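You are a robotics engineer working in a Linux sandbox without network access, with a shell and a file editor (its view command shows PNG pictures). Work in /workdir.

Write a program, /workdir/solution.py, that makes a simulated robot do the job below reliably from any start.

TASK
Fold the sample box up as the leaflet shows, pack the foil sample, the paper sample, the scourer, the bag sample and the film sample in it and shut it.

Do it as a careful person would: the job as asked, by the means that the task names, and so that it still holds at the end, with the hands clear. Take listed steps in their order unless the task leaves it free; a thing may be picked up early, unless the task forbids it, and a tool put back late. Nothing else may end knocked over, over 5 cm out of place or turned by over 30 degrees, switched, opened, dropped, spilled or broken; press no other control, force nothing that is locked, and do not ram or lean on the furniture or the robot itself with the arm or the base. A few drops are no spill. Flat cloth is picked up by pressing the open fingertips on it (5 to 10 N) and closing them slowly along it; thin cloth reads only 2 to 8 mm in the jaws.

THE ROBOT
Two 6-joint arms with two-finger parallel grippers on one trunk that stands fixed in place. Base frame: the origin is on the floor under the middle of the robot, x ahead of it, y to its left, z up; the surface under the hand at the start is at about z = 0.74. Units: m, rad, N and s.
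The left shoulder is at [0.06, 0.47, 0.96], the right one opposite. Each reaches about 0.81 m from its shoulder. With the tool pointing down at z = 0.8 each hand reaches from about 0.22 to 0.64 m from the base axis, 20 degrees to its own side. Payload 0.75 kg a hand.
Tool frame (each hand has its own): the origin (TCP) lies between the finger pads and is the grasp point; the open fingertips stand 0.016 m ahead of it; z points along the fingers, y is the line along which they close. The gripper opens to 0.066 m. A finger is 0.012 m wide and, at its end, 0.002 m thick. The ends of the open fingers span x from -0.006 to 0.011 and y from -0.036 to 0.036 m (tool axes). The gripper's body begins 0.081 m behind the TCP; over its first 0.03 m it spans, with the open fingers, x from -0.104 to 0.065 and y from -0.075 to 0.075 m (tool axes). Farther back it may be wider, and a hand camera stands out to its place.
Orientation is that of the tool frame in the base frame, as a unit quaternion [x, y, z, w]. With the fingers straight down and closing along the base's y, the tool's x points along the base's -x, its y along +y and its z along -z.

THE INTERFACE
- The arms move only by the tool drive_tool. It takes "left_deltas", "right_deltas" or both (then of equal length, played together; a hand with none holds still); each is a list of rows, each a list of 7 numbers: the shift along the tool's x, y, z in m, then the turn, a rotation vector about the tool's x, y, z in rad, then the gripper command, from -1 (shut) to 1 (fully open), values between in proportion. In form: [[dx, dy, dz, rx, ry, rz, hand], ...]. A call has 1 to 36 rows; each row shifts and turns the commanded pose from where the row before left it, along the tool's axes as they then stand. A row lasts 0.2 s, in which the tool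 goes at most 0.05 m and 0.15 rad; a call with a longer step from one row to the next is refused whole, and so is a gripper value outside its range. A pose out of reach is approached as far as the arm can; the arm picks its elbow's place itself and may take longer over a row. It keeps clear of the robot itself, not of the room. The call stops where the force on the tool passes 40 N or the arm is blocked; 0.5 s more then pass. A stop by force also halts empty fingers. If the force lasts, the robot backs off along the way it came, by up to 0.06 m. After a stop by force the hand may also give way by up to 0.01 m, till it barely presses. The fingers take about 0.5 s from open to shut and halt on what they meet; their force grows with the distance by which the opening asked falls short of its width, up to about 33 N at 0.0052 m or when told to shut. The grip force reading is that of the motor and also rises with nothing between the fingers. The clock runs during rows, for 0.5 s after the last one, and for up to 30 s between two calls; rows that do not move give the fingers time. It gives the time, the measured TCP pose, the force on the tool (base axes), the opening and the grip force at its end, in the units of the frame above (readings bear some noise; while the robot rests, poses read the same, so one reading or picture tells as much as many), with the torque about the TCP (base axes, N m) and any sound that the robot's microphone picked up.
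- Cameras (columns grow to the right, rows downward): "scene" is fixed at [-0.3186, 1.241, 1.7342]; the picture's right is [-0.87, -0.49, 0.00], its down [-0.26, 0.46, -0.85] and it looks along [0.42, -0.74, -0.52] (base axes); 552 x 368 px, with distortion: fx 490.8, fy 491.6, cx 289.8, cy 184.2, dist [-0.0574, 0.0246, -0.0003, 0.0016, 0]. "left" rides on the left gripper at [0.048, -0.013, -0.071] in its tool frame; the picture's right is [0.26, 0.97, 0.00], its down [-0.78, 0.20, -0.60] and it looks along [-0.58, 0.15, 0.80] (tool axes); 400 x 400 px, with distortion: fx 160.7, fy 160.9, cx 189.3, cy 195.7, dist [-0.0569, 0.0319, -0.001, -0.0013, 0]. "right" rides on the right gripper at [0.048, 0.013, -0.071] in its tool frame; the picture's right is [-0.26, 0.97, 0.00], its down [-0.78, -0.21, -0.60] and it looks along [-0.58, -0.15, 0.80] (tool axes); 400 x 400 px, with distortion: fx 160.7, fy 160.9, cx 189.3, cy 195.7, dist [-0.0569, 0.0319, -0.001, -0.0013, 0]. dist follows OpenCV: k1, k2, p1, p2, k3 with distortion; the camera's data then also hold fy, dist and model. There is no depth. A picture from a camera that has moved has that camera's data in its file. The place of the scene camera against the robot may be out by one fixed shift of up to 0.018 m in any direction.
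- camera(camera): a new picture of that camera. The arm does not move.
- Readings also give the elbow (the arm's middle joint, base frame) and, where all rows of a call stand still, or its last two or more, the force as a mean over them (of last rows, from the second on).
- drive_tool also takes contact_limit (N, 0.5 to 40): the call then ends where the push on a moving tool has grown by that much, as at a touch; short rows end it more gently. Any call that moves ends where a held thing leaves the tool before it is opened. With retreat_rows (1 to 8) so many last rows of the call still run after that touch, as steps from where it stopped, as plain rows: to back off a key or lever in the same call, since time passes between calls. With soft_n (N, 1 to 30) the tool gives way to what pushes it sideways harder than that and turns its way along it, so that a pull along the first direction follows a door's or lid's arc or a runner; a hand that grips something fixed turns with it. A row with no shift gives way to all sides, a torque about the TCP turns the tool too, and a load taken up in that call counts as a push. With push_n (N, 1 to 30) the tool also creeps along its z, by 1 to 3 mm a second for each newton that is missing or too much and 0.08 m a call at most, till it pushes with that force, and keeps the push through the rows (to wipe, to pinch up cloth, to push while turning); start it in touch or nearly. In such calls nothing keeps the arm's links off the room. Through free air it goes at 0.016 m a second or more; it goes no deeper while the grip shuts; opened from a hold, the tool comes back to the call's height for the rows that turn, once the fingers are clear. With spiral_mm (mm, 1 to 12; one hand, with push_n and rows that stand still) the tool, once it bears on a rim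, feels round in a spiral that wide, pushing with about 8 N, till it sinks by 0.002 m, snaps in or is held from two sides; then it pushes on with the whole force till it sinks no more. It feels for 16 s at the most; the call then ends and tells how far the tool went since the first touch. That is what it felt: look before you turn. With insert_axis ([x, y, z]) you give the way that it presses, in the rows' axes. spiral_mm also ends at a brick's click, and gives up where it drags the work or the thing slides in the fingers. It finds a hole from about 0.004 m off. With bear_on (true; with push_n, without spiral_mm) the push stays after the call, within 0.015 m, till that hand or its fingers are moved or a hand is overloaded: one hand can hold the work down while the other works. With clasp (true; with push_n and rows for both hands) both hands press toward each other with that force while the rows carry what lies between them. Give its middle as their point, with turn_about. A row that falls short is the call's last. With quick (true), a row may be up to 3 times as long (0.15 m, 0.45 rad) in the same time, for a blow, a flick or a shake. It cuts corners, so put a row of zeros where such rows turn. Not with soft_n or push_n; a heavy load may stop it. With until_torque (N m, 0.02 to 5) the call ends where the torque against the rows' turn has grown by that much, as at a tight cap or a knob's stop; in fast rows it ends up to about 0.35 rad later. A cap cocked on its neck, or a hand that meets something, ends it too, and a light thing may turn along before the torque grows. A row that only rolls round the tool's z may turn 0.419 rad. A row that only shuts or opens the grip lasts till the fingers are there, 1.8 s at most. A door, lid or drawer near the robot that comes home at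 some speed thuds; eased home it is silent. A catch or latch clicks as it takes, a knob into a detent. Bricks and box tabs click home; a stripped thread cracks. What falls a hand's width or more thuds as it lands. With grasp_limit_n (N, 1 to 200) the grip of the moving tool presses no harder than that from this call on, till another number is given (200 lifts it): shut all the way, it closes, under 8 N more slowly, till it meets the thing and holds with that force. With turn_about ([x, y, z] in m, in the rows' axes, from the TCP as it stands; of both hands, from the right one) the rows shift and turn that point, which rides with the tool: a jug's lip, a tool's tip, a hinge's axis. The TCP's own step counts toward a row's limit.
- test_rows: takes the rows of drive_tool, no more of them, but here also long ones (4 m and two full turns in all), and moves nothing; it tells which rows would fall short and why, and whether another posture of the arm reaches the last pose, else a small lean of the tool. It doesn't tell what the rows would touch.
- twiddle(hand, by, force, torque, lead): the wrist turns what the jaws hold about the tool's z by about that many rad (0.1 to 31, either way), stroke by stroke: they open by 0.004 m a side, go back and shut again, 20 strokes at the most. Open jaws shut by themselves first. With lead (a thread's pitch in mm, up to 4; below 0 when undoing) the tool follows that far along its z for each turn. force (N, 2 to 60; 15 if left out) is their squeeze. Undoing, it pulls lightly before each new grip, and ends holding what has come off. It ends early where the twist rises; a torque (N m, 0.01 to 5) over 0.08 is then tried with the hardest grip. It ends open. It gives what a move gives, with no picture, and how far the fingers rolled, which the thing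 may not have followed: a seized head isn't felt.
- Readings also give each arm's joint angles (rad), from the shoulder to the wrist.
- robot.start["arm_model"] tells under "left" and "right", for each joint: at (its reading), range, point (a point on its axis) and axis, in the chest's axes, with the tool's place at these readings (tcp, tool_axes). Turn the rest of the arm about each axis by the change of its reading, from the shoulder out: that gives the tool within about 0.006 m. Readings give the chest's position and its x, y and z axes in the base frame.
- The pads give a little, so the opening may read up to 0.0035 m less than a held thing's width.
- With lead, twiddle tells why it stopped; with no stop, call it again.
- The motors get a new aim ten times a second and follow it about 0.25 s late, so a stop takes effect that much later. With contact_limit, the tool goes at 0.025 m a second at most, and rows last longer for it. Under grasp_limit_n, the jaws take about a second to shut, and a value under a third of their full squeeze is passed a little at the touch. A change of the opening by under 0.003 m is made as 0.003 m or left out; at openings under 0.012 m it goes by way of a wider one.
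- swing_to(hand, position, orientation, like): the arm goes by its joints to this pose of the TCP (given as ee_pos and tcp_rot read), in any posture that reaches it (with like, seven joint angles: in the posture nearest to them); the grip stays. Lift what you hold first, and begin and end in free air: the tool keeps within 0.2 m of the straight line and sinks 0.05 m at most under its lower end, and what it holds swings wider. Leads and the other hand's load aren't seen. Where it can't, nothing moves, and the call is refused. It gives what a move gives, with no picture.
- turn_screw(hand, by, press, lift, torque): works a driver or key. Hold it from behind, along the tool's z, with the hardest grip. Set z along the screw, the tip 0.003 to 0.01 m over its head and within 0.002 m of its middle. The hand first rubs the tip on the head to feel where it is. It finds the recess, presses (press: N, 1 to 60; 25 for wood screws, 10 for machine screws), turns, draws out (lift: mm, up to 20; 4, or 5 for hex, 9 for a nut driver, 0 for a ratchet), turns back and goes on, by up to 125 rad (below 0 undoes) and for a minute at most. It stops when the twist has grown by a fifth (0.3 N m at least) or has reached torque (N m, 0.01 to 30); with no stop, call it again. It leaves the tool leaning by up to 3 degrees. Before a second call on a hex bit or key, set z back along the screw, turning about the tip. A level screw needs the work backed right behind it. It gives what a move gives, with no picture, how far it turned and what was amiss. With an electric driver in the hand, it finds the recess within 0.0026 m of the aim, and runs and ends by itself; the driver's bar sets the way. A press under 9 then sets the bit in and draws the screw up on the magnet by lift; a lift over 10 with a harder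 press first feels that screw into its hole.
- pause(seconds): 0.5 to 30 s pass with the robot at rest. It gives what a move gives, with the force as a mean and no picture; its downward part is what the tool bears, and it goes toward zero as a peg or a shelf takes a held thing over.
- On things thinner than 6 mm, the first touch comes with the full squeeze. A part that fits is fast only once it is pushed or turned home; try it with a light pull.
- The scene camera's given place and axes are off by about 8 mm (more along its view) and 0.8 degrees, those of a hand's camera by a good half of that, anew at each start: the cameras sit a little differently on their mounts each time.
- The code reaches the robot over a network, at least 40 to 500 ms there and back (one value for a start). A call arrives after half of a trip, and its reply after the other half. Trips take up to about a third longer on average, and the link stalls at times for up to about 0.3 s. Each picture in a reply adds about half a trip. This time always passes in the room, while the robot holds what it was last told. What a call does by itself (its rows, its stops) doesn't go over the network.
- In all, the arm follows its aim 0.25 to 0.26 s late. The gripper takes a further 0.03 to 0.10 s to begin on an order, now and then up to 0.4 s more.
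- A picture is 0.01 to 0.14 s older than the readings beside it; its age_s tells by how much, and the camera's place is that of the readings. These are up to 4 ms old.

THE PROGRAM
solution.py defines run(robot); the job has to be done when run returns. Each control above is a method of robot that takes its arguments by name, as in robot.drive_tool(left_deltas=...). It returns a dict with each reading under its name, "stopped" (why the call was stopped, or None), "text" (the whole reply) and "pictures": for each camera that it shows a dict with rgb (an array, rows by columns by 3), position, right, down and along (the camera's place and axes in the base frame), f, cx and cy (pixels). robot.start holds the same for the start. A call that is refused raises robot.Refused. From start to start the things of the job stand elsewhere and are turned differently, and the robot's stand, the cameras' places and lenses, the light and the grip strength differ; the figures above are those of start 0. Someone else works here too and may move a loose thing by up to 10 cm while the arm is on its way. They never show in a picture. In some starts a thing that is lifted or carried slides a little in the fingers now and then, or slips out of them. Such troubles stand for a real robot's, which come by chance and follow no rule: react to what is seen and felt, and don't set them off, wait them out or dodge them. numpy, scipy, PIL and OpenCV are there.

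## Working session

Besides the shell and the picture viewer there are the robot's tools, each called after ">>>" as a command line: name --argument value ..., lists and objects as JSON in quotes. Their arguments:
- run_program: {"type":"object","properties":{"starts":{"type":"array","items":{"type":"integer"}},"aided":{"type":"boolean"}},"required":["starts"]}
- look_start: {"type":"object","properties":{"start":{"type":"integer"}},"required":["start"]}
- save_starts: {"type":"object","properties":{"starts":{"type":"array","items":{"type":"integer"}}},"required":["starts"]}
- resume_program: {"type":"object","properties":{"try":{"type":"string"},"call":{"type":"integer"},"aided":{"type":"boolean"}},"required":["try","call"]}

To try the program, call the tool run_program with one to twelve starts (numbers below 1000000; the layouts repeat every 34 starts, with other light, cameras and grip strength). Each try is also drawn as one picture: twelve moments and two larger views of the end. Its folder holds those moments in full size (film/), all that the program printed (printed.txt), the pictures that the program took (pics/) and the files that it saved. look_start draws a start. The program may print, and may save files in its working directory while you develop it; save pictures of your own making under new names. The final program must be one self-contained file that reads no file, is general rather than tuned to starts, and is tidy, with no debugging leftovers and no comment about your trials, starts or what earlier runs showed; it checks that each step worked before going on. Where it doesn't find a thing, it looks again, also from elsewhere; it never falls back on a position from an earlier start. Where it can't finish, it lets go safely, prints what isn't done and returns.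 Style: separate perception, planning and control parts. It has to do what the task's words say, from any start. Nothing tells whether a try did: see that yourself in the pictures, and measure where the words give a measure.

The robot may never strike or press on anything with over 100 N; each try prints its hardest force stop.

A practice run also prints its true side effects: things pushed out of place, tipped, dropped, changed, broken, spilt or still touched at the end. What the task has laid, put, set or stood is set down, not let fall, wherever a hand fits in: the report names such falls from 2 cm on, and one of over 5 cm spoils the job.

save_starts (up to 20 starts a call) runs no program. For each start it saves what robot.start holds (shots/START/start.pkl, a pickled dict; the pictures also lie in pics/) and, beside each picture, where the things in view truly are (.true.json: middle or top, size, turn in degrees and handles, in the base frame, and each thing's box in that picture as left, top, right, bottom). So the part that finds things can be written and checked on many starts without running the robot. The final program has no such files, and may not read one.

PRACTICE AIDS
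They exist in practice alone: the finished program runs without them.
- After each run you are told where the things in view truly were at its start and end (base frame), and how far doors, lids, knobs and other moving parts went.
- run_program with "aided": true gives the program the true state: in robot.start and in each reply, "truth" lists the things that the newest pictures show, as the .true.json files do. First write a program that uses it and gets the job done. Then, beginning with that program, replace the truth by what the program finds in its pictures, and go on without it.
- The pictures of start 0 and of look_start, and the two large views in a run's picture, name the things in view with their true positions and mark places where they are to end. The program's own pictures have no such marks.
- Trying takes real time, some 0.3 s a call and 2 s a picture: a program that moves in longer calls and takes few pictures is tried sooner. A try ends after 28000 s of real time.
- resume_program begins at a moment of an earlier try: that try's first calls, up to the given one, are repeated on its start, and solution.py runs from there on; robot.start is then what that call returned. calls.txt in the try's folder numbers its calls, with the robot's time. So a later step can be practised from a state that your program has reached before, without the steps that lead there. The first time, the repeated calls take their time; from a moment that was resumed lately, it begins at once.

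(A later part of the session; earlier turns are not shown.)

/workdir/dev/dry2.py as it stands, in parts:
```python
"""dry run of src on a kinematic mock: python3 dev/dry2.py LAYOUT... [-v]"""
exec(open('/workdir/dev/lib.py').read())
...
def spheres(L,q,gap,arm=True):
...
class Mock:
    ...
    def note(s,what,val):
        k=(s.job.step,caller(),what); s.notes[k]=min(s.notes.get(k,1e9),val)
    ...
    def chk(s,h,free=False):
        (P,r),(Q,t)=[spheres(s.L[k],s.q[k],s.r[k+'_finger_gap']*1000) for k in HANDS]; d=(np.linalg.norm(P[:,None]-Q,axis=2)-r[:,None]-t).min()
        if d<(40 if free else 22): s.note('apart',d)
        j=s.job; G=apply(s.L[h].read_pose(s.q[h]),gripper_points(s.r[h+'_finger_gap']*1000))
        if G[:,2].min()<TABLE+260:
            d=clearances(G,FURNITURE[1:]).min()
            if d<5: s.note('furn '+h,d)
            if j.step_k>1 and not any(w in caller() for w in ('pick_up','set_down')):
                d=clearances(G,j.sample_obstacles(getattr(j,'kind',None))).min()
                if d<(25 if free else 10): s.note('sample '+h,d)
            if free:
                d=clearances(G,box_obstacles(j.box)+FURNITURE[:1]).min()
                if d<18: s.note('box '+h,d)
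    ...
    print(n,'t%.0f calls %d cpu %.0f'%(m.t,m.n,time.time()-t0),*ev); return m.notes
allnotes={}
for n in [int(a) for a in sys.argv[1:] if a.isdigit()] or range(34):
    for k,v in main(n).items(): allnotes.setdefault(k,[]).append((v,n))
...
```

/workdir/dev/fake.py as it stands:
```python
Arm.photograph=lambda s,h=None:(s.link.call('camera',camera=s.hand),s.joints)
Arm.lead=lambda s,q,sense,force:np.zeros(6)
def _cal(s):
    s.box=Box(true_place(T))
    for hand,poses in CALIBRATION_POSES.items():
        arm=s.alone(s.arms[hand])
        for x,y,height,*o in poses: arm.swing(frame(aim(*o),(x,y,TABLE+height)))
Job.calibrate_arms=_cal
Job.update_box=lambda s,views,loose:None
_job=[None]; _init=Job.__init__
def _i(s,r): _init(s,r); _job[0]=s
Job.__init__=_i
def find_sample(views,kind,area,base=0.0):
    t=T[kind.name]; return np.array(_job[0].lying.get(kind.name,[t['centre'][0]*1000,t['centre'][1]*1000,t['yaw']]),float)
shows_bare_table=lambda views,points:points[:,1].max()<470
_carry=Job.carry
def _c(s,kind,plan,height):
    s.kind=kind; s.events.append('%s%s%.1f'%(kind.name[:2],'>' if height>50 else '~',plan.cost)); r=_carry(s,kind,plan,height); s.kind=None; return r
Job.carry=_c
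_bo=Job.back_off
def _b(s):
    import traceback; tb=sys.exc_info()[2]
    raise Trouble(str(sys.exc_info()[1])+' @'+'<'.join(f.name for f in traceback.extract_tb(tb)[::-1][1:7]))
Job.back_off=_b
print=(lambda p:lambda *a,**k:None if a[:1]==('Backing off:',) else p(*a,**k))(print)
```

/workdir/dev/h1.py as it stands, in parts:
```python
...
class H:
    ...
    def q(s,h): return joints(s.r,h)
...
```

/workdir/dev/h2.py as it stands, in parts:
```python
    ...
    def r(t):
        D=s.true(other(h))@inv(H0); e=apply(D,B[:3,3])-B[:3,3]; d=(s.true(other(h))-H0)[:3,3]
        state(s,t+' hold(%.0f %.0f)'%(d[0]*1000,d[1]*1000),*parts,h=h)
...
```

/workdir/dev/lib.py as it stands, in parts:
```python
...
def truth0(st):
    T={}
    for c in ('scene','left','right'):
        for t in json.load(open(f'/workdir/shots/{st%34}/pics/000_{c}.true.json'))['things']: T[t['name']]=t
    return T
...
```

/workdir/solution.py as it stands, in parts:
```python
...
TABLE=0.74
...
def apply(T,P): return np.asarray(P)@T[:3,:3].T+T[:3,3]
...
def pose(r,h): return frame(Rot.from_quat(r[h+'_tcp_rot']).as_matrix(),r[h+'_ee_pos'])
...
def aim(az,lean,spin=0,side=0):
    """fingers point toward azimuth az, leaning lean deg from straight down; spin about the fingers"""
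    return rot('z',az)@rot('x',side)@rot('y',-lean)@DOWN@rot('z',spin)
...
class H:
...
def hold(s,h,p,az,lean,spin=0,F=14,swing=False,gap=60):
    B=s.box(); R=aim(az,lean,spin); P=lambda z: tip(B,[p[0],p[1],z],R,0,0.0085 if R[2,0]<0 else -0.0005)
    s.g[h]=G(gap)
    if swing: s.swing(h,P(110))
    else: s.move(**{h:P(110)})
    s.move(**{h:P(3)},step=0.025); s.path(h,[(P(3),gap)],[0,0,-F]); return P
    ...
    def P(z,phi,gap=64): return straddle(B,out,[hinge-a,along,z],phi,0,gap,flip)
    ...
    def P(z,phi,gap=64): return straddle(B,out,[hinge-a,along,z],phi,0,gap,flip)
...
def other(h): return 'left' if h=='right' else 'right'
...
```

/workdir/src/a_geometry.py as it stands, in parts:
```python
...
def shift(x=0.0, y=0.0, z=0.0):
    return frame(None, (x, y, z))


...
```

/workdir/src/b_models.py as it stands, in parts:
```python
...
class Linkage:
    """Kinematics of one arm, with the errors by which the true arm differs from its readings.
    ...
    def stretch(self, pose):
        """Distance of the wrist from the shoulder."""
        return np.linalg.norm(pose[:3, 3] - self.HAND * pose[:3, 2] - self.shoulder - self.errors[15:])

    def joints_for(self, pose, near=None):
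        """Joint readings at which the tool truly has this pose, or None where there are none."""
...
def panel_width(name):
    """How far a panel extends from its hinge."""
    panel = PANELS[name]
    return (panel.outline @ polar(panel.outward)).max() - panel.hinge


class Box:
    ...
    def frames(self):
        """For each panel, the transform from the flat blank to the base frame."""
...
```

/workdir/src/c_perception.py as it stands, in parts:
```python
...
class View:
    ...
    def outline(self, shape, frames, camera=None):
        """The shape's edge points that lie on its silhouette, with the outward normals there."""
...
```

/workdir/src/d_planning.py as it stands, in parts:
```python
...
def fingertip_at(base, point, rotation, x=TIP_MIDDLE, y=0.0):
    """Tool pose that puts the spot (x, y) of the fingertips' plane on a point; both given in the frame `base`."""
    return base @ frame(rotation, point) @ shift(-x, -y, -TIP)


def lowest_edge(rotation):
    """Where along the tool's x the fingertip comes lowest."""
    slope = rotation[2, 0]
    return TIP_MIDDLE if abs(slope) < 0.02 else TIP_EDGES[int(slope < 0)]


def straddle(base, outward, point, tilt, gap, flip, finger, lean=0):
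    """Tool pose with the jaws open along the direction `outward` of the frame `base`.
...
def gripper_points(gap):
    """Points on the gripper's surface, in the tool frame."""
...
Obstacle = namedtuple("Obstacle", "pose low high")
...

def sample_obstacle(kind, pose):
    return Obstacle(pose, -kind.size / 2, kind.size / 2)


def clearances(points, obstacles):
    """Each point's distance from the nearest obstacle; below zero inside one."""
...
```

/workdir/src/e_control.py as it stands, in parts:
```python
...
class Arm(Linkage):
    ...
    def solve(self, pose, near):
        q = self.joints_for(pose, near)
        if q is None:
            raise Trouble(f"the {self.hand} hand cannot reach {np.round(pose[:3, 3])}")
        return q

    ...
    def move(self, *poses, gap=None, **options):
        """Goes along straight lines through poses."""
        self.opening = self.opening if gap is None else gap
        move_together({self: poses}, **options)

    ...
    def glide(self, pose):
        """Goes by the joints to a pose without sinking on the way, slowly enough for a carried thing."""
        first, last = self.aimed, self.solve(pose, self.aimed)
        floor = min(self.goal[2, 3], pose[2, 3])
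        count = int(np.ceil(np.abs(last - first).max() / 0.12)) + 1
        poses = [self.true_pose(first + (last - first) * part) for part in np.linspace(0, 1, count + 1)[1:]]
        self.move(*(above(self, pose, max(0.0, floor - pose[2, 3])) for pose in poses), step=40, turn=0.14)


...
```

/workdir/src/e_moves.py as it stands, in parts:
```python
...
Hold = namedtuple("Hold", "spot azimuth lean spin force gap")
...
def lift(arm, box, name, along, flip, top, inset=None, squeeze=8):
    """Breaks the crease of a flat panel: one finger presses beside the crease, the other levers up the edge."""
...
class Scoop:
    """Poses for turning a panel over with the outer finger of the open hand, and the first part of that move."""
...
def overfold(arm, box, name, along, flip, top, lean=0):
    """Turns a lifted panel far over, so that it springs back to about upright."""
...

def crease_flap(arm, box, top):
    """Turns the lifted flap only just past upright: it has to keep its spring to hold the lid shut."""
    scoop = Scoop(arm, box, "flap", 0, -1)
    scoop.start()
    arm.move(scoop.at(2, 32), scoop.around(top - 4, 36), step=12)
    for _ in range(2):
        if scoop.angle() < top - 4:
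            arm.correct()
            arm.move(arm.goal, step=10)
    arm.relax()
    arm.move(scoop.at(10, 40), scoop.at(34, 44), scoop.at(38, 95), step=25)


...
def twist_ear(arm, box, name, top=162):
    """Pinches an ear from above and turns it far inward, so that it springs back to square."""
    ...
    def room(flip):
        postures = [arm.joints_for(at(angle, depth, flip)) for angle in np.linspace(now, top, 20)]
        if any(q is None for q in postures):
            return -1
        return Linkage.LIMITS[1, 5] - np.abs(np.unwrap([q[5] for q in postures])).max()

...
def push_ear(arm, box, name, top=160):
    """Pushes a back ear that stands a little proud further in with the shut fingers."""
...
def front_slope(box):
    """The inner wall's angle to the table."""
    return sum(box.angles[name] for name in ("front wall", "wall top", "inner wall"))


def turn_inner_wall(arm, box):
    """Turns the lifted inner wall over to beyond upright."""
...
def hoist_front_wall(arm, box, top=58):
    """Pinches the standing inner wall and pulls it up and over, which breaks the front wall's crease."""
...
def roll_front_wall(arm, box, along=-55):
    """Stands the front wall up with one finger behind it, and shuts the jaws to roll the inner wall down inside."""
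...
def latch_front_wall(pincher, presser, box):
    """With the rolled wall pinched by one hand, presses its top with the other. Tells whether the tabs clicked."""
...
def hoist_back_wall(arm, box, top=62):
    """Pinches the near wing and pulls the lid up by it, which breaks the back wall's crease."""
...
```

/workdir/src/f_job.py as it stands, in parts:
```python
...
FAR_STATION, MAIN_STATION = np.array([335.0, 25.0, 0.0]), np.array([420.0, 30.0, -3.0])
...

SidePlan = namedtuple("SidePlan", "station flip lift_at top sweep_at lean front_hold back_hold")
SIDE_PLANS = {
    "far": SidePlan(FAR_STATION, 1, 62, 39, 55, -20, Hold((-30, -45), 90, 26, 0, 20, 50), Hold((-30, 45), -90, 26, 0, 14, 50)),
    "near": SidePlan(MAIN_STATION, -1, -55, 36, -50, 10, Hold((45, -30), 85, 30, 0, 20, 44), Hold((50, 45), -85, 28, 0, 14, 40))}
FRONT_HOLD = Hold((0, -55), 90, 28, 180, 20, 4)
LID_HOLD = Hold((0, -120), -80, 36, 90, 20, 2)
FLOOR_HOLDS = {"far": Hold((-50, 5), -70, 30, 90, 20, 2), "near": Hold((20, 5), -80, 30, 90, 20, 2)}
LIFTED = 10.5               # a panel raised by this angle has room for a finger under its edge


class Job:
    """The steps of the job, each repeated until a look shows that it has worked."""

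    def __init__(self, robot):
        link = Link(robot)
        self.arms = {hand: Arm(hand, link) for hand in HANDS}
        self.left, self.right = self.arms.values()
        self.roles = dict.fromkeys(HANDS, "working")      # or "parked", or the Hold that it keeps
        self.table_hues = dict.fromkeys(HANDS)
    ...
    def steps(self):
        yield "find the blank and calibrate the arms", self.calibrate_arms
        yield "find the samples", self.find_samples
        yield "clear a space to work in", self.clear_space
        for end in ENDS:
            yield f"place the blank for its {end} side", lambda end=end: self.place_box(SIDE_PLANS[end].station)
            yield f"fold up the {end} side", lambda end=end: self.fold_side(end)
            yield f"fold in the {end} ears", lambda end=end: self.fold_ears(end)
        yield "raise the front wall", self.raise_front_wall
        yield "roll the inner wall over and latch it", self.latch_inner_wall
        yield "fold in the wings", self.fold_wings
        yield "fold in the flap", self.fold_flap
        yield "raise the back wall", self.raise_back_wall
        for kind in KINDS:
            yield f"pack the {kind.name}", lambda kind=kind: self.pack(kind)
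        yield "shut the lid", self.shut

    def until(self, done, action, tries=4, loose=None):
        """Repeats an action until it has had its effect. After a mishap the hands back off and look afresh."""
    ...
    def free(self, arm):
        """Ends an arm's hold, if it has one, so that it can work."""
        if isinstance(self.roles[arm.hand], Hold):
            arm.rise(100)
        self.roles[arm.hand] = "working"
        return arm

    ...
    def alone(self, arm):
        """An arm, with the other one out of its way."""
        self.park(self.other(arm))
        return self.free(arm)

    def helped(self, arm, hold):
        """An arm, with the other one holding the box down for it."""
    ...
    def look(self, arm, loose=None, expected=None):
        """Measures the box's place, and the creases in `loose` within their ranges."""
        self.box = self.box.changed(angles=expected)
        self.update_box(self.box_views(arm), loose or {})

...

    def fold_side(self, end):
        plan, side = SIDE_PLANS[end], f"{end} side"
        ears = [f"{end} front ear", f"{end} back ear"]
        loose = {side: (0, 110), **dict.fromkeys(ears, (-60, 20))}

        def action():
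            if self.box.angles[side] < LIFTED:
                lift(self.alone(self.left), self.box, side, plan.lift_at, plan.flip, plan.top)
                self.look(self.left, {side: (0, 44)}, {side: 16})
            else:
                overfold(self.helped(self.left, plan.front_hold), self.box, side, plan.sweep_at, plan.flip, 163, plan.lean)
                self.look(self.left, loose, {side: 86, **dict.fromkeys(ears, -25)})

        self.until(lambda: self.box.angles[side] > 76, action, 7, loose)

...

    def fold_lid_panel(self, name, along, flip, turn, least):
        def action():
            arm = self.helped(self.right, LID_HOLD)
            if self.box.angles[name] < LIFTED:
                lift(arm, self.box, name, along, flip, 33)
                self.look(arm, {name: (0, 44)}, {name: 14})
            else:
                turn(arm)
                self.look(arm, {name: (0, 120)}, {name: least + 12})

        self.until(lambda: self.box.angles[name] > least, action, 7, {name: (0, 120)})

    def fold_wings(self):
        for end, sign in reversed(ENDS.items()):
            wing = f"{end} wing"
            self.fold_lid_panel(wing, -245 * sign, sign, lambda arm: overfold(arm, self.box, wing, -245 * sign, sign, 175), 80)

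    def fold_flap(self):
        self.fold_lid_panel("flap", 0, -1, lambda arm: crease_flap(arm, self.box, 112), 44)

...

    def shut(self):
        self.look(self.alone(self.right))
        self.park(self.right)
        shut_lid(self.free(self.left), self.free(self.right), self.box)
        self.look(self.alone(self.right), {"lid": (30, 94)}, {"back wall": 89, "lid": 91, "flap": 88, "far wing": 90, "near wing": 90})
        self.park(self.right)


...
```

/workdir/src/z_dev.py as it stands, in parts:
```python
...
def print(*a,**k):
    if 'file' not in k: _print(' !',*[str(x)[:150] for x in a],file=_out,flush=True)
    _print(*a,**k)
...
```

```bash
cd /workdir; cat > tmp/t.py <<'EOF'
exec(open('/workdir/dev/lib.py').read())
L=Linkage('right'); 
for st in (MAIN_STATION,MAIN_STATION+[12,14,4],MAIN_STATION+[-12,14,-4]):
 box=Box(st)
 for name,along,flip in (('far wing',-245,1),('near wing',245,-1),('flap',0,-1)):
    p=PANELS[name]; w=panel_width(name); inset=64-w
    for t in (0,15,30,33):
        T=straddle(box.pose,p.outward,(p.hinge-inset,along,3),t,50,flip,-1); print(name,t,T[:3,3].round(),round(L.stretch(T)),L.joints_for(T))
EOF
python3 tmp/t.py; sed -n 67,90p dev/h2.py | cut -c1-240; grep -n "^def lift" dev/*.py | cut -c1-80
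```

```text
far wing 0 [ 520. -225.  759.] 522 [0.49 0.85 1.26 0.   1.03 2.11]
far wing 15 [ 515. -224.  765.] 474 [ 0.55  0.71  1.54 -0.24  0.68  2.34]
far wing 30 [ 509. -224.  770.] 430 [ 0.62  0.64  1.76 -0.81  0.45  2.94]
far wing 33 [ 508. -224.  770.] 423 None
near wing 0 [ 294. -213.  759.] 348 [0.83 0.43 2.12 0.   0.59 2.46]
near wing 15 [ 299. -213.  765.] 386 [0.72 0.51 1.96 0.24 0.88 2.17]
near wing 30 [ 305. -213.  770.] 427 [0.63 0.64 1.77 0.35 1.18 2.05]
near wing 33 [ 306. -213.  770.] 435 [0.62 0.67 1.73 0.37 1.23 2.03]
flap 0 [ 407. -292.  759.] 390 [0.47 0.52 1.94 0.   0.68 0.53]
flap 15 [ 407. -287.  765.] 421 [ 0.59  0.59  1.8  -0.26  0.93  0.82]
flap 30 [ 408. -281.  770.] 456 [ 0.69  0.7   1.63 -0.41  1.21  0.96]
flap 33 [ 408. -279.  770.] 464 [ 0.7   0.73  1.59 -0.43  1.26  0.98]
far wing 0 [ 550. -203.  759.] 558 [0.5  0.98 1.   0.   1.16 2.05]
far wing 15 [ 545. -203.  765.] 508 [ 0.55  0.81  1.35 -0.19  0.77  2.23]
far wing 30 [ 538. -203.  770.] 462 [ 0.61  0.72  1.6  -0.67  0.47  2.72]
far wing 33 [ 537. -203.  770.] 454 [ 0.62  0.71  1.64 -0.84  0.43  2.88]
near wing 0 [ 323. -207.  759.] 372 [0.79 0.48 2.02 0.   0.65 2.34]
near wing 15 [ 328. -207.  765.] 415 [0.69 0.57 1.83 0.2  0.95 2.11]
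near wing 30 [ 334. -207.  770.] 459 [0.62 0.71 1.62 0.3  1.27 2.01]
near wing 33 [ 336. -207.  770.] 468 [0.6  0.74 1.57 0.32 1.33 2.  ]
flap 0 [ 442. -278.  759.] 427 [0.47 0.6  1.77 0.   0.77 0.45]
flap 15 [ 442. -273.  765.] 454 [ 0.58  0.67  1.64 -0.26  0.99  0.72]
flap 30 [ 441. -267.  770.] 486 [ 0.67  0.78  1.48 -0.43  1.26  0.87]
flap 33 [ 441. -266.  770.] 493 [ 0.69  0.81  1.44 -0.46  1.31  0.89]
far wing 0 [ 490. -217.  759.] 499 [0.53 0.78 1.4  0.   0.96 2.22]
far wing 15 [ 485. -216.  765.] 455 [ 0.61  0.67  1.64 -0.28  0.66  2.51]
far wing 30 [ 479. -216.  770.] 417 None
far wing 33 [ 478. -215.  770.] 410 [ 0.71  0.61  1.85 -1.03  0.49 -2.99]
near wing 0 [ 265. -189.  759.] 348 [0.94 0.43 2.12 0.   0.59 2.63]
near wing 15 [ 270. -190.  765.] 378 [0.81 0.5  1.99 0.28 0.84 2.29]
near wing 30 [ 276. -191.  770.] 414 [0.7  0.61 1.83 0.42 1.11 2.13]
near wing 33 [ 278. -191.  770.] 421 [0.68 0.63 1.8  0.44 1.17 2.11]
flap 0 [ 373. -277.  759.] 368 [0.55 0.47 2.03 0.   0.64 0.68]
flap 15 [ 373. -272.  765.] 406 [ 0.66  0.55  1.87 -0.23  0.92  0.95]
flap 30 [ 374. -265.  770.] 446 [ 0.75  0.68  1.68 -0.35  1.22  1.07]
flap 33 [ 374. -264.  770.] 454 [ 0.76  0.71  1.64 -0.37  1.28  1.08]
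def lift(s,h,out,hinge,w,along,flip,parts,lim=8,press=22,clear=3,top=30,swing=True,phi0=-2.8,a=None):
    B=s.box(); a=67-clear-w if a is None else a; s.trim[h]*=0; g0=a+w+clear-1; g=a+w-14
    def P(z,phi,gap=a+w): return straddle(B,out,[hinge-a,along,z],phi,0,gap,flip)
    s.g[h]=G(g0)
    if swing: s.swing(h,P(100,phi0,g0))
    land(s,h,lambda z:P(z,phi0,g0),(20,9,3))
    s.path(h,[(P(3,phi0,g0),g0)],[0,0,-press])
    ya=lambda: apply(inv(s.box()@frame(rot('z',out)))@s.true(h),[0.004,-flip*(s.r[h+'_finger_gap']+.002)/2,.016])[0]*1000-hinge
    log=['A%.1f'%ya()]
    s.path(h,[(P(3,phi0),g)],wait=4,grasp_limit_n=lim*.65)
    for i in range(2):
        if s.r[h+'_grasp_force']<2.5: s.path(h,[(P(3,phi0),g)],wait=2)
    log+=['g%.1f/%.0f A%.1f'%(s.r[h+'_finger_gap']*1000,s.r[h+'_grasp_force'],ya())]
    for ps in ((-1,1,3,5,7.5,10,12.5,15),np.arange(18,min(top,30)+.1,3),np.arange(33,top+.1,3)):
        if not len(ps): continue
        s.path(h,[(P(3+2*np.sin(np.radians(max(p,0))),p),g) for p in ps],np.array([0,0,-press]),grasp_limit_n=lim); last=ps[-1]
        log.append('%g: g%.1f/%.0f A%.1f %s F%.0f'%(ps[-1],s.r[h+'_finger_gap']*1000,s.r[h+'_grasp_force'],ya(),'/'.join('%.0f'%s.T[n]['now'] for n in parts),np.linalg.norm(s.r[h+'_ft_force'])))
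        if s.r[h+'_finger_gap']*1000<g+2: break
    s.path(h,[(P(6,last),g),(P(10,last),g),(P(14,last),66),(P(20,last),66),(P(30,last),66)],[0,0,0]); s.move(**{h:P(60,0)}); state(s,' | '.join(log),*parts)
FP=['front wall','wall top','inner wall']
def sweep_iw(s,h='left',X=0,pre=5):
    B=s.box(); th=np.radians(sum(s.T[p]['now'] for p in FP)); s.trim[h]*=0; s.g[h]=1; w=52.7
    def Q(u,z,phi=-5): return straddle(B,90,[151+u,X,z],phi,0,66,1,'out')
    r=lambda t: state(s,t,*FP,h=h)
dev/h1.py:179:def lift(s,h,out,hinge,w,along,flip,parts,lim=8,press=20,clear=3,t
dev/h2.py:2:def lift(s,h,out,hinge,w,along,flip,parts,lim=8,press=20,clear=3,top
dev/h2.py:67:def lift(s,h,out,hinge,w,along,flip,parts,lim=8,press=22,clear=3,to
```

```bash
cd /workdir; python3 - <<'EOF'
import re
p='src/f_job.py'; s=open(p).read()
s=s.replace("self.fold_lid_panel(wing, -245 * sign, sign, lambda arm:","self.fold_lid_panel(wing, -245 * sign, lambda arm:")
s=s.replace('self.fold_lid_panel("flap", 0, -1, lambda','self.fold_lid_panel("flap", 0, lambda')
s=s.replace("def fold_lid_panel(self, name, along, flip, turn, least):","def fold_lid_panel(self, name, along, turn, least):").replace("lift(arm, self.box, name, along, flip, 33)","lift(arm, self.box, name, along, -1, 33)")
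open(p,'w').write(s)
p='dev/dry2.py'; s=open(p).read()
s=s.replace("s.note('apart',d)","s.note('apart '+h,d)")
open(p,'w').write(s)
EOF
python3 dev/dry2.py 8 2>&1
```

```text
8 t610 calls 392 cpu 5 fo>4.4 pa~0.0 FAILED pack the paper sample: the left hand cannot reach [363. 392. 808.] @glide<carry<_c<set_aside<action<until
fold up the far side | overfold<fold_side | apart left 21 [8] 1
fold up the far side | swing<box_views<look<fold_side | apart left 24 [8] 1
fold in the far ears | swing<box_views<look<fold_ears | apart left 32 [8] 1
fold in the near ears | turn<twist_ear<fold_ears | apart left 14 [8] 1
fold in the near ears | swing<twist_ear<fold_ears | limit right 0.10 [8] 1
fold in the near ears | twist_ear<fold_ears | limit right 0.09 [8] 1
fold in the near ears | turn<twist_ear<fold_ears | limit right 0.09 [8] 1
fold in the wings | lift<fold_lid_panel<fold_wings | apart right 7 [8] 1
fold in the wings | swing<box_views<look<fold_lid_panel | apart right 37 [8] 1
```

```bash
cd /workdir; python3 - <<'EOF'
p='dev/dry2.py'; s=open(p).read()
s=s.replace("        if d<(40 if free else 22)","        s.least=min(getattr(s,'least',999),d)\n        if d<(40 if free else 22)")
s=s.replace("allnotes={}\nfor n in [int(a) for a in sys.argv[1:] if a.isdigit()] or range(34):","allnotes={}\nfor n in [] if 'LIB' in globals() else [int(a) for a in sys.argv[1:] if a.isdigit()] or range(34):")
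open(p,'w').write(s)
p='src/e_control.py'; s=open(p).read()
s=s.replace("first, last = self.aimed, self.solve(pose, self.aimed)","first, last = self.aimed, self.solve(pose, None)")
open(p,'w').write(s)
p='src/d_planning.py'; s=open(p).read()
s=s.replace('''def sample_obstacle(kind, pose):
    return Obstacle(pose, -kind.size / 2, kind.size / 2)''','''def sample_obstacle(kind, pose):
    """A lying sample, less the little by which a finger's sloping back may nudge it aside."""
    return Obstacle(pose, (0, 3, 0) - kind.size / 2, kind.size / 2 - (0, 3, 0))''')
open(p,'w').write(s)
EOF
cat > tmp/hs.py <<'EOF'
LIB=1
exec(open('/workdir/dev/dry2.py').read())
T=truth0(8)
def trial(hand,hold,fn,place,angles={}):
    m=Mock(8); job=m.job=Job(m); job.step,job.step_k='x',0; job.box=Box(place,angles)
    try:
        arm=job.helped(job.arms[hand],hold); m.least=999; fn(arm,job.box)
    except Trouble as e: return -99,str(e)
    o=job.other(arm); 
    return round(m.least),round(o.stretch(o.goal)),round(o.room(o.aimed),2),round(o.aimed[4],2),[(k[2],round(v,2)) for k,v in m.notes.items() if 'apart' not in k[2]]
if __name__=='__main__':
  A={'near side':86,'near front ear':-25,'near back ear':-25,'far side':86,'far front ear':85,'far back ear':85}
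  for h in [Hold((45,-30),85,30,0,20,44),Hold((50,-45),85,28,0,20,40),Hold((55,-40),85,32,0,20,40),Hold((55,-45),80,36,0,20,30),Hold((60,-40),85,32,0,20,10),Hold((55,-45),100,32,0,20,30),Hold((55,-45),100,32,180,20,30)]:
    print(h[:],trial('left',h,lambda a,b:twist_ear(a,b,'near front ear'),MAIN_STATION,A),trial('left',h,lambda a,b:overfold(a,b,'near side',-50,-1,163,10),MAIN_STATION,{**A,'near side':16}))
  for h in [LID_HOLD,Hold((-40,-120),-80,36,90,20,2),Hold((-40,-120),-80,36,-90,20,2),Hold((-50,-120),-70,40,90,20,2),Hold((-30,-110),-80,36,90,20,2)]:
    print(h[:],trial('right',h,lambda a,b:lift(a,b,'far wing',-245,-1,33),MAIN_STATION),trial('right',h,lambda a,b:overfold(a,b,'far wing',-245,1,175),MAIN_STATION,{'far wing':16}),trial('right',h,lambda a,b:overfold(a,b,'near wing',245,-1,175),MAIN_STATION,{'near wing':16}),trial('right',h,lambda a,b:lift(a,b,'near wing',245,-1,33),MAIN_STATION))
EOF
python3 tmp/hs.py; grep -n "hold(" runs/07[0-6]_start8/solution.py | grep -v "def " | tail -8 | cut -c1-220
```

```text
((45, -30), 85, 30, 0, 20, 44) (14, 536, np.float64(0.28), np.float64(0.68), []) (27, 536, np.float64(0.28), np.float64(0.68), [])
((50, -45), 85, 28, 0, 20, 40) (24, 534, np.float64(0.29), np.float64(0.7), []) (37, 534, np.float64(0.29), np.float64(0.7), [])
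((55, -40), 85, 32, 0, 20, 40) (30, 531, np.float64(0.29), np.float64(0.66), []) (44, 531, np.float64(0.29), np.float64(0.66), [])
((55, -45), 80, 36, 0, 20, 30) (39, 512, np.float64(0.33), np.float64(0.52), []) (44, 512, np.float64(0.33), np.float64(0.52), [])
((60, -40), 85, 32, 0, 20, 10) (35, 535, np.float64(0.28), np.float64(0.67), []) (46, 535, np.float64(0.28), np.float64(0.67), [])
((55, -45), 100, 32, 0, 20, 30) (30, 549, np.float64(0.22), np.float64(0.86), []) (40, 549, np.float64(0.22), np.float64(0.86), [])
((55, -45), 100, 32, 180, 20, 30) (75, 546, np.float64(0.23), np.float64(0.85), []) (65, 546, np.float64(0.23), np.float64(0.85), [])
((0, -120), -80, 36, 90, 20, 2) (7, 550, np.float64(0.2), np.float64(0.58), []) (55, 550, np.float64(0.2), np.float64(0.58), []) (47, 550, np.float64(0.2), np.float64(0.58), []) (53, 550, np.float64(0.2), np.float64(0.58), [])
((-40, -120), -80, 36, 90, 20, 2) (39, 525, np.float64(0.28), np.float64(0.47), []) (76, 525, np.float64(0.28), np.float64(0.47), []) (42, 525, np.float64(0.28), np.float64(0.47), []) (42, 525, np.float64(0.28), np.float64(0.47), [])
((-40, -120), -80, 36, -90, 20, 2) (33, 528, np.float64(0.27), np.float64(0.49), []) (72, 528, np.float64(0.27), np.float64(0.49), []) (43, 528, np.float64(0.27), np.float64(0.49), []) (44, 528, np.float64(0.27), np.float64(0.49), [])
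((-50, -120), -70, 40, 90, 20, 2) (57, 501, np.float64(0.33), np.float64(0.24), []) (93, 501, np.float64(0.33), np.float64(0.24), []) (47, 501, np.float64(0.33), np.float64(0.24), []) (47, 501, np.float64(0.33), np.float64(0.24), [])
((-30, -110), -80, 36, 90, 20, 2) (36, 523, np.float64(0.29), np.float64(0.48), []) (78, 523, np.float64(0.29), np.float64(0.48), []) (52, 523, np.float64(0.29), np.float64(0.48), []) (53, 523, np.float64(0.29), np.float64(0.48), [])
runs/072_start8/solution.py:309:        state(s,t+' hold(%.0f %.0f)'%(d[0]*1000,d[1]*1000),*parts,h=h)
runs/073_start8/solution.py:309:        state(s,t+' hold(%.0f %.0f)'%(d[0]*1000,d[1]*1000),*parts,h=h)
runs/074_start8/solution.py:309:        state(s,t+' hold(%.0f %.0f)'%(d[0]*1000,d[1]*1000),*parts,h=h)
runs/075_start8/solution.py:309:        state(s,t+' hold(%.0f %.0f)'%(d[0]*1000,d[1]*1000),*parts,h=h)
runs/075_start8/solution.py:643:    unhold(s,'right',0.11); B=s.box()
runs/075_start8/solution.py:652:    hold(s,'right',(42,-55),90,28,spin=180,swing=True,F=20,gap=4)
runs/076_start8/solution.py:309:        state(s,t+' hold(%.0f %.0f)'%(d[0]*1000,d[1]*1000),*parts,h=h)
runs/076_start8/solution.py:643:    unhold(s,'right',0.11); B=s.box()
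```

```bash
cd /workdir; cat > tmp/hs2.py <<'EOF'
__name__='x'
exec(open('/workdir/tmp/hs.py').read())
def boxclear(hold,place,angles):
    b=Box(place,angles); r=aim(hold.azimuth,hold.lean,hold.spin); Tt=fingertip_at(b.pose,(*hold.spot,CARD),r,lowest_edge(r))
    G=gripper_points(hold.gap); G=np.vstack([G,(G[:96]+G[12:108])/2][:1]); P=apply(Tt,G); P=P[P[:,2]>TABLE+14]
    obs=[Obstacle(pose,(*p.outline.min(0),0),(*p.outline.max(0),CARD)) for pose,(n,p) in zip(b.frames(),PANELS.items()) if pose[2,2]<0.8]
    return round(clearances(P,obs).min()) if obs else None
def S(*names,**k): return {**{n:85 for n in names},**k}
FAR=['far side','far front ear','far back ear']; NEAR=[n.replace('far','near') for n in FAR]
if 1:
  A={**S(*FAR),'near side':86,'near front ear':-25,'near back ear':-25}
  for h in [Hold((45,-30),85,30,0,20,44),Hold((50,-45),85,28,0,20,40),Hold((55,-30),85,30,0,20,30),Hold((45,-30),85,30,180,20,30),Hold((45,-30),90,28,180,20,44),Hold((55,-25),80,34,0,20,30)]:
    print(h[:],boxclear(h,MAIN_STATION,{**A,'far back ear':95}),trial('left',h,lambda a,b:twist_ear(a,b,'near front ear'),MAIN_STATION,A)[:2],trial('left',h,lambda a,b:overfold(a,b,'near side',-50,-1,163,10),MAIN_STATION,{**A,'near side':16})[:2])
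  A={**S(*FAR),**S(*NEAR),'near back ear':-25}
  for h in [SIDE_PLANS['near'].back_hold,Hold((50,30),-85,28,0,14,40),Hold((45,30),-85,28,180,14,40)]:
    print('nb',h[:],boxclear(h,MAIN_STATION,{**A,'far front ear':90}),trial('right',h,lambda a,b:twist_ear(a,b,'near back ear'),MAIN_STATION,A))
  A={**S(*FAR),**S(*NEAR)}
  print('front',boxclear(FRONT_HOLD,MAIN_STATION,A))
  A.update({'front wall':90,'wall top':90,'inner wall':90})
  print('lid',boxclear(Hold((-30,-115),-80,36,90,20,2),MAIN_STATION,A),boxclear(LID_HOLD,MAIN_STATION,A),[boxclear(h,MAIN_STATION,A) for h in FLOOR_HOLDS.values()])
  for e,h in FLOOR_HOLDS.items(): print(e,trial('right',h,lambda a,b:push_ear(a,b,e+' back ear'),MAIN_STATION,A))
EOF
python3 tmp/hs2.py; grep -n "hold(" runs/06[0-9]_start8/solution.py runs/05[0-9]_start8/solution.py | grep -v "def \|state(" | sed 's/.*start8.solution.py:[0-9]*://' | sort | uniq -c | cut -c1-200
```

```text
((45, -30), 85, 30, 0, 20, 44) 0 (14, 536) (27, 536)
((50, -45), 85, 28, 0, 20, 40) 0 (24, 534) (37, 534)
((55, -30), 85, 30, 0, 20, 30) -1 (23, 543) (33, 543)
((45, -30), 85, 30, 180, 20, 30) 3 (59, 531) (39, 531)
((45, -30), 90, 28, 180, 20, 44) -1 (57, 542) (40, 542)
((55, -25), 80, 34, 0, 20, 30) -1 (26, 531) (36, 531)
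nb ((50, 45), -85, 28, 0, 14, 40) -1 (24, 510, np.float64(0.37), np.float64(0.72), [('limit right', np.float64(0.09)), ('limit right', np.float64(0.09)), ('limit right', np.float64(0.09))])
nb ((50, 30), -85, 28, 0, 14, 40) 1 (16, 519, np.float64(0.34), np.float64(0.73), [('limit right', np.float64(0.09)), ('limit right', np.float64(0.09)), ('limit right', np.float64(0.09))])
nb ((45, 30), -85, 28, 180, 14, 40) 0 (57, 510, np.float64(0.36), np.float64(0.71), [('limit right', np.float64(0.09)), ('limit right', np.float64(0.09)), ('limit right', np.float64(0.09))])
front 21
lid -1 16 [2, 0]
far (33, 431, np.float64(0.43), np.float64(0.29), [])
near (7, 491, np.float64(0.26), np.float64(0.56), [])
      1     hold(s,'left',(-30,45),-90,26,swing=True,F=14,gap=50)
      1     hold(s,'left',(50,45),-85,28,swing=True,F=14,gap=40)
      1     hold(s,'right',(-30,-45),90,26,swing=True,F=20,gap=50)
      2     hold(s,'right',(0,-55),90,28,spin=180,swing=True,F=20,gap=4)
      1     hold(s,'right',(10,-55),90,28,spin=180,swing=True,F=20,gap=4)
      1     hold(s,'right',(40,-55),85,28,spin=180,swing=True,F=18,gap=4)
      1     hold(s,'right',(55,-35),85,30,swing=True,F=20,gap=44)
      2     unhold(s,'right'); park(s,'right')
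      1     unhold(s,'right',0.05); r('up'); s.path('left',[(frame(p=[0,0,.03])@s.goal['left'],50),(frame(p=[0,0,.06])@s.goal['left'],50),(frame(p=[0,0,.09])@s.goal['left'],50)],[0,0,0]); r('free'); s
      2     unhold(s,'right',0.11); r('up')
      1     unhold(s,'right',0.11); r('up'); B=s.box()
```

```bash
cd /workdir; sed -i 's/^if 1:/if 0:/' tmp/hs2.py; cat > tmp/hs3.py <<'EOF'
exec(open('/workdir/tmp/hs2.py').read())
def paths(hand,fn,place,angles):
    m=Mock(8); job=m.job=Job(m); job.step,job.step_k='x',0; job.box=Box(place,angles); a=job.alone(job.arms[hand]); rec=[]
    def chk(h,free=False):
        if not free: rec.append(spheres(m.L[h],m.q[h],m.r[h+'_finger_gap']*1000))
    m.chk=chk; fn(a,job.box); rec=rec[::2]
    return np.vstack([r[0] for r in rec]),np.concatenate([r[1] for r in rec])
from scipy.spatial.distance import cdist
def search(hand,fns,place,angles,xs,ys,azs,leans,spins,gap,top=5,pref=None):
    PR=[paths(hand,f,place,{**angles,**a}) for f,a in fns]; P=np.vstack([p for p,r in PR]); r=np.concatenate([r for p,r in PR])
    L=Linkage('left' if hand=='right' else 'right'); out=[]
    for x,y,az,lean,spin in itertools.product(xs,ys,azs,leans,spins):
        h=Hold((x,y),az,lean,spin,20,gap); R=aim(az,lean,spin); Tt=fingertip_at(Box(place).pose,(x,y,CARD),R,lowest_edge(R)); q=L.joints_for(Tt); q2=L.joints_for(shift(z=107)@Tt)
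        if q is None or q2 is None or L.stretch(Tt)>548 or q[4]<.3 or min(L.room(q),L.room(q2))<.17: continue
        bc=boxclear(h,place,angles); bc=99 if bc is None else bc
        if bc<5: continue
        Q,t=spheres(L,q,gap); ap=(cdist(P,Q)-r[:,None]-t).min()
        out.append((min(ap,36)+min(bc,10)-(np.hypot(x-pref[0],y-pref[1])/6 if pref else 0),h[:4],round(ap),bc,round(L.stretch(Tt))))
    for o in sorted(out)[::-1][:top]: print('  ',*o[1:])
A={**S(*FAR),'far back ear':92,'far front ear':90}
print('near front'); search('left',[(lambda a,b:twist_ear(a,b,'near front ear'),{'near side':86,'near front ear':-25}),(lambda a,b:overfold(a,b,'near side',-50,-1,163,10),{'near side':16})],MAIN_STATION,A,range(10,61,10),range(-50,1,10),(80,90,100),(24,28,32,36),(0,180),40,pref=(30,-40))
A.update(S('near side','near front ear'))
print('near back'); search('right',[(lambda a,b:twist_ear(a,b,'near back ear'),{'near back ear':-25})],MAIN_STATION,A,range(10,61,10),range(0,51,10),(-70,-80,-90),(24,28,32,36),(0,180),40,pref=(30,40))
A.update(S('near back ear')); A.update({'front wall':90,'wall top':90,'inner wall':90})
print('lid'); search('right',[(lambda a,b:lift(a,b,'far wing',-245,-1,33),{}),(lambda a,b:lift(a,b,'near wing',245,-1,33),{}),(lambda a,b:overfold(a,b,'far wing',-245,1,175),{'far wing':16}),(lambda a,b:overfold(a,b,'near wing',245,-1,175),{'near wing':16})],MAIN_STATION,A,range(-40,11,10),(-115,-125,-135,-150),(-70,-80,-90),(32,36,40),(90,-90,0,180),2,pref=(0,-150))
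for e in ENDS:
  print('floor',e); search('right',[(lambda a,b:push_ear(a,b,e+' back ear'),{}),(lambda a,b:hoist_back_wall(a,b),{})][:2 if e=='near' else 1],MAIN_STATION,A,range(-60,61,10),(-15,-5,5),(-60,-70,-80,-90),(22,26,30),(90,-90,0,180),2,pref=(0,-5))
EOF
python3 tmp/hs3.py
```

```text
near front
   ((30, -10), 100, 36, 180) 33 6 545
   ((30, -30), 80, 28, 180) 30 5 521
   ((20, -20), 90, 36, 180) 30 5 515
   ((20, -30), 80, 28, 180) 28 5 514
   ((60, 0), 80, 36, 180) 34 5 543
near back
   ((30, 20), -90, 24, 180) 43 10 518
   ((40, 20), -90, 24, 180) 48 10 526
   ((20, 20), -90, 24, 180) 38 11 510
   ((10, 30), -70, 28, 180) 40 12 465
   ((10, 30), -70, 24, 180) 37 13 477
lid
   ((-20, -115), -90, 40, 180) 29 7 540
   ((-10, -115), -80, 40, 90) 25 10 530
   ((-20, -115), -80, 40, -90) 27 6 528
   ((-20, -115), -90, 40, -90) 23 11 543
   ((0, -115), -70, 40, 90) 21 10 527
floor far
   ((-60, 5), -90, 30, 180) 37 13 447
   ((-60, 5), -80, 30, 180) 37 9 435
   ((-50, 5), -90, 30, 180) 31 13 454
   ((-50, 5), -80, 30, 180) 31 9 442
   ((-60, 5), -90, 26, 180) 31 19 456
floor near
   ((60, 5), -90, 30, 180) 37 13 540
   ((60, 5), -80, 30, 180) 37 9 526
   ((50, 5), -90, 30, 180) 31 13 532
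   ((60, 5), -80, 26, 180) 32 15 535
   ((50, 5), -80, 30, 180) 31 9 518
```

```bash
cd /workdir; python3 - <<'EOF'
s=open('tmp/hs3.py').read()
s=s[:s.index("A={**S(*FAR),'far back ear':92")]
open('tmp/hs3.py','w').write(s)
EOF
cat > tmp/hs4.py <<'EOF'
exec(open('/workdir/tmp/hs3.py').read())
A={**S('far side','far front ear'),'far front ear':90}
print('far back'); search('right',[(lambda a,b:twist_ear(a,b,'far back ear'),{'far back ear':-25}),(lambda a,b:push_ear(a,b,'far back ear'),{})],FAR_STATION,A,range(-60,11,10),range(10,61,10),(-70,-80,-90),(24,28,32,36),(0,180),50,pref=(-30,45))
A={**S(*FAR),'far back ear':92,'far front ear':90}; A.update(S('near side','near front ear'))
print('near back'); search('right',[(lambda a,b:twist_ear(a,b,'near back ear'),{'near back ear':-25}),(lambda a,b:push_ear(a,b,'near back ear'),{})],MAIN_STATION,A,range(10,61,10),range(0,51,10),(-70,-80,-90),(24,28,32,36),(0,180),40,pref=(30,40))
A.update(S('near back ear')); A.update({'front wall':90,'wall top':90,'inner wall':90})
print('hoist'); search('right',[(lambda a,b:hoist_back_wall(a,b),{})],MAIN_STATION,A,range(-30,41,10),(-25,-15,-5,5),(-60,-70,-80,-90),(22,26,30),(90,-90,0,180),2,pref=(0,-15))
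for h in (Hold((-15,-118),-80,38,90,20,2),Hold((-15,-115),-75,38,90,20,2)):
  print(boxclear(h,MAIN_STATION,A),trial('right',h,lambda a,b:lift(a,b,'far wing',-245,-1,33),MAIN_STATION))
EOF
python3 tmp/hs4.py
```

```text
far back
   ((-30, 50), -80, 36, 180) 68 34 353
   ((-30, 50), -80, 24, 180) 45 32 386
   ((-30, 50), -90, 36, 180) 67 27 366
   ((-30, 50), -90, 36, 0) 54 27 370
   ((-30, 50), -90, 32, 180) 60 27 374
near back
   ((30, 40), -90, 28, 180) 44 5 499
   ((30, 30), -80, 32, 180) 42 6 483
   ((10, 30), -70, 36, 180) 40 8 445
   ((20, 30), -80, 32, 180) 37 6 474
   ((40, 40), -90, 28, 180) 49 5 507
hoist
   ((0, -15), -90, 30, 180) 38 11 505
   ((10, -15), -90, 30, 180) 43 11 512
   ((10, -15), -90, 26, 180) 38 18 521
   ((0, -5), -90, 30, 180) 44 17 498
   ((0, -5), -90, 26, 180) 38 20 507
4 (23, 534, np.float64(0.25), np.float64(0.49), [])
3 (26, 527, np.float64(0.27), np.float64(0.42), [])
```

```bash
cd /workdir; python3 - <<'EOF'
p='src/f_job.py'; s=open(p).read()
a=s.index("SidePlan = namedtuple"); b=s.index("class Job:")
s=s[:a]+'''SidePlan = namedtuple("SidePlan", "station flip lift_at top sweep_at lean front_hold back_hold")
SIDE_PLANS = {
    "far": SidePlan(FAR_STATION, 1, 62, 39, 55, -20, Hold((-32, -47), 90, 27, 0, 20, 50), Hold((-30, 45), -90, 33, 0, 14, 50)),
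    "near": SidePlan(MAIN_STATION, -1, -55, 36, -50, 10, Hold((30, -30), 80, 28, 180, 20, 40), Hold((30, 30), -85, 30, 180, 14, 40))}
FRONT_HOLD = Hold((0, -55), 90, 28, 180, 20, 4)
LID_HOLD = Hold((0, -120), -80, 36, 90, 20, 2)
FLOOR_HOLD = Hold((0, -10), -90, 28, 180, 20, 2)
LIFTED = 10.5               # a panel raised by this angle has room for a finger under its edge


'''+s[b:]
a=s.index("    def fold_side(self, end):"); b=s.index("    def shut(self):")
s=s[:a]+'''    def raise_edge(self, arm, name, *settings, **options):
        """Lifts a flat panel's edge far enough for a finger to get under it."""
        def action():
            lift(self.alone(arm), self.box, name, *settings, **options)
            self.look(arm, loose, {name: 15})

        loose = {name: (0, 44)}
        self.until(lambda: self.box.angles[name] > LIFTED, action, 5, loose)

    def fold_side(self, end):
        def action():
            overfold(self.helped(self.left, plan.front_hold), self.box, side, plan.sweep_at, plan.flip, 163, plan.lean)
            self.look(self.left, loose, {side: 86, **dict.fromkeys(ears, -25)})

        plan, side, ears = SIDE_PLANS[end], f"{end} side", [f"{end} front ear", f"{end} back ear"]
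        loose = {side: (0, 110), **dict.fromkeys(ears, (-60, 20))}
        self.raise_edge(self.left, side, plan.lift_at, plan.flip, plan.top)
        self.until(lambda: self.box.angles[side] > 76, action, loose=loose)

    def fold_ears(self, end):
        plan = SIDE_PLANS[end]
        for arm, ear, hold in ((self.left, f"{end} front ear", plan.front_hold), (self.right, f"{end} back ear", plan.back_hold)):
            def action():
                twist_ear(self.helped(arm, hold), self.box, ear)
                self.look(arm, {}, {ear: 85})

            self.until(lambda: self.box.angles[ear] > 70, action, loose={ear: (-60, 110)})
        push_ear(self.right, self.box, ear)
        self.look(self.right, {}, {ear: 90})

    def raise_front_wall(self):
        def turn():
            turn_inner_wall(self.helped(self.left, FRONT_HOLD), self.box)
            self.look(self.left, {"inner wall": (0, 90)}, {"inner wall": 57})

        def hoist():
            hoist_front_wall(self.helped(self.left, FRONT_HOLD), self.box)
            self.look(self.left, loose, {"front wall": 20})

        loose = {"front wall": (0, 50), "inner wall": (0, 90)}
        self.raise_edge(self.left, "inner wall", 0, 1, 45, inset=3, squeeze=9)
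        self.until(lambda: front_slope(self.box) > 42, turn, loose=loose)
        self.until(lambda: self.box.angles["front wall"] > 14, hoist, loose=loose)

    def latch_inner_wall(self):
        def action():
            roll_front_wall(self.helped(self.left, FRONT_HOLD), self.box)
            self.latched = latch_front_wall(self.left, self.free(self.right), self.box)
            self.look(self.alone(self.left), {}, {"front wall": 90, "wall top": 90, "inner wall": 90})

        self.until(lambda: self.latched, action, 1)

    def fold_wings_and_flap(self):
        def fold(name, least, move, *settings):
            def action():
                move(self.helped(self.right, LID_HOLD), self.box, name, *settings)
                self.look(self.right, loose, {name: least + 12})

            loose = {name: (0, 120)}
            self.until(lambda: self.box.angles[name] > least, action, loose=loose)

        for name, along in (("near wing", 245), ("far wing", -245), ("flap", 0)):
            self.raise_edge(self.right, name, along, -1, 33)
        fold("near wing", 80, overfold, 245, -1, 175)
        fold("far wing", 80, overfold, -245, 1, 175)
        fold("flap", 44, crease_flap, 112)

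    def raise_back_wall(self):
        def action():
            hoist_back_wall(self.helped(self.right, FLOOR_HOLD), self.box)
            self.look(self.right, {"back wall": (0, 44)}, {"back wall": 18})

        self.until(lambda: self.box.angles["back wall"] > 14, action, loose={"back wall": (0, 60)})

'''+s[b:]
s=s.replace('''        yield "fold in the wings", self.fold_wings
        yield "fold in the flap", self.fold_flap
''','''        yield "crease the lid's wings and flap", self.fold_wings_and_flap
''')
open(p,'w').write(s)
p='src/e_moves.py'; s=open(p).read()
s=s.replace('def crease_flap(arm, box, top):','def crease_flap(arm, box, name, top):').replace('Scoop(arm, box, "flap", 0, -1)','Scoop(arm, box, name, 0, -1)')
open(p,'w').write(s)
EOF
python3 dev/dry2.py 8 2>&1
```

```text
8 t807 calls 522 cpu 6 fo>4.4 pa>1.6 sc>2.4 ba>1.6 fi>1.2
fold up the far side | swing<box_views<look<fold_side | apart left 29 [8] 1
fold in the far ears | swing<box_views<look<fold_ears | apart left 36 [8] 1
fold in the near ears | swing<twist_ear<fold_ears | limit right 0.10 [8] 1
fold in the near ears | twist_ear<fold_ears | limit right 0.09 [8] 1
fold in the near ears | turn<twist_ear<fold_ears | limit right 0.09 [8] 1
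crease the lid's wings and | swing<box_views<look<fold | apart right 37 [8] 1
pack the bag sample | swing<carry<_c<pack | box right -0.04 [8] 1
pack the film sample | swing<carry<_c<pack | box right 13 [8] 1
```

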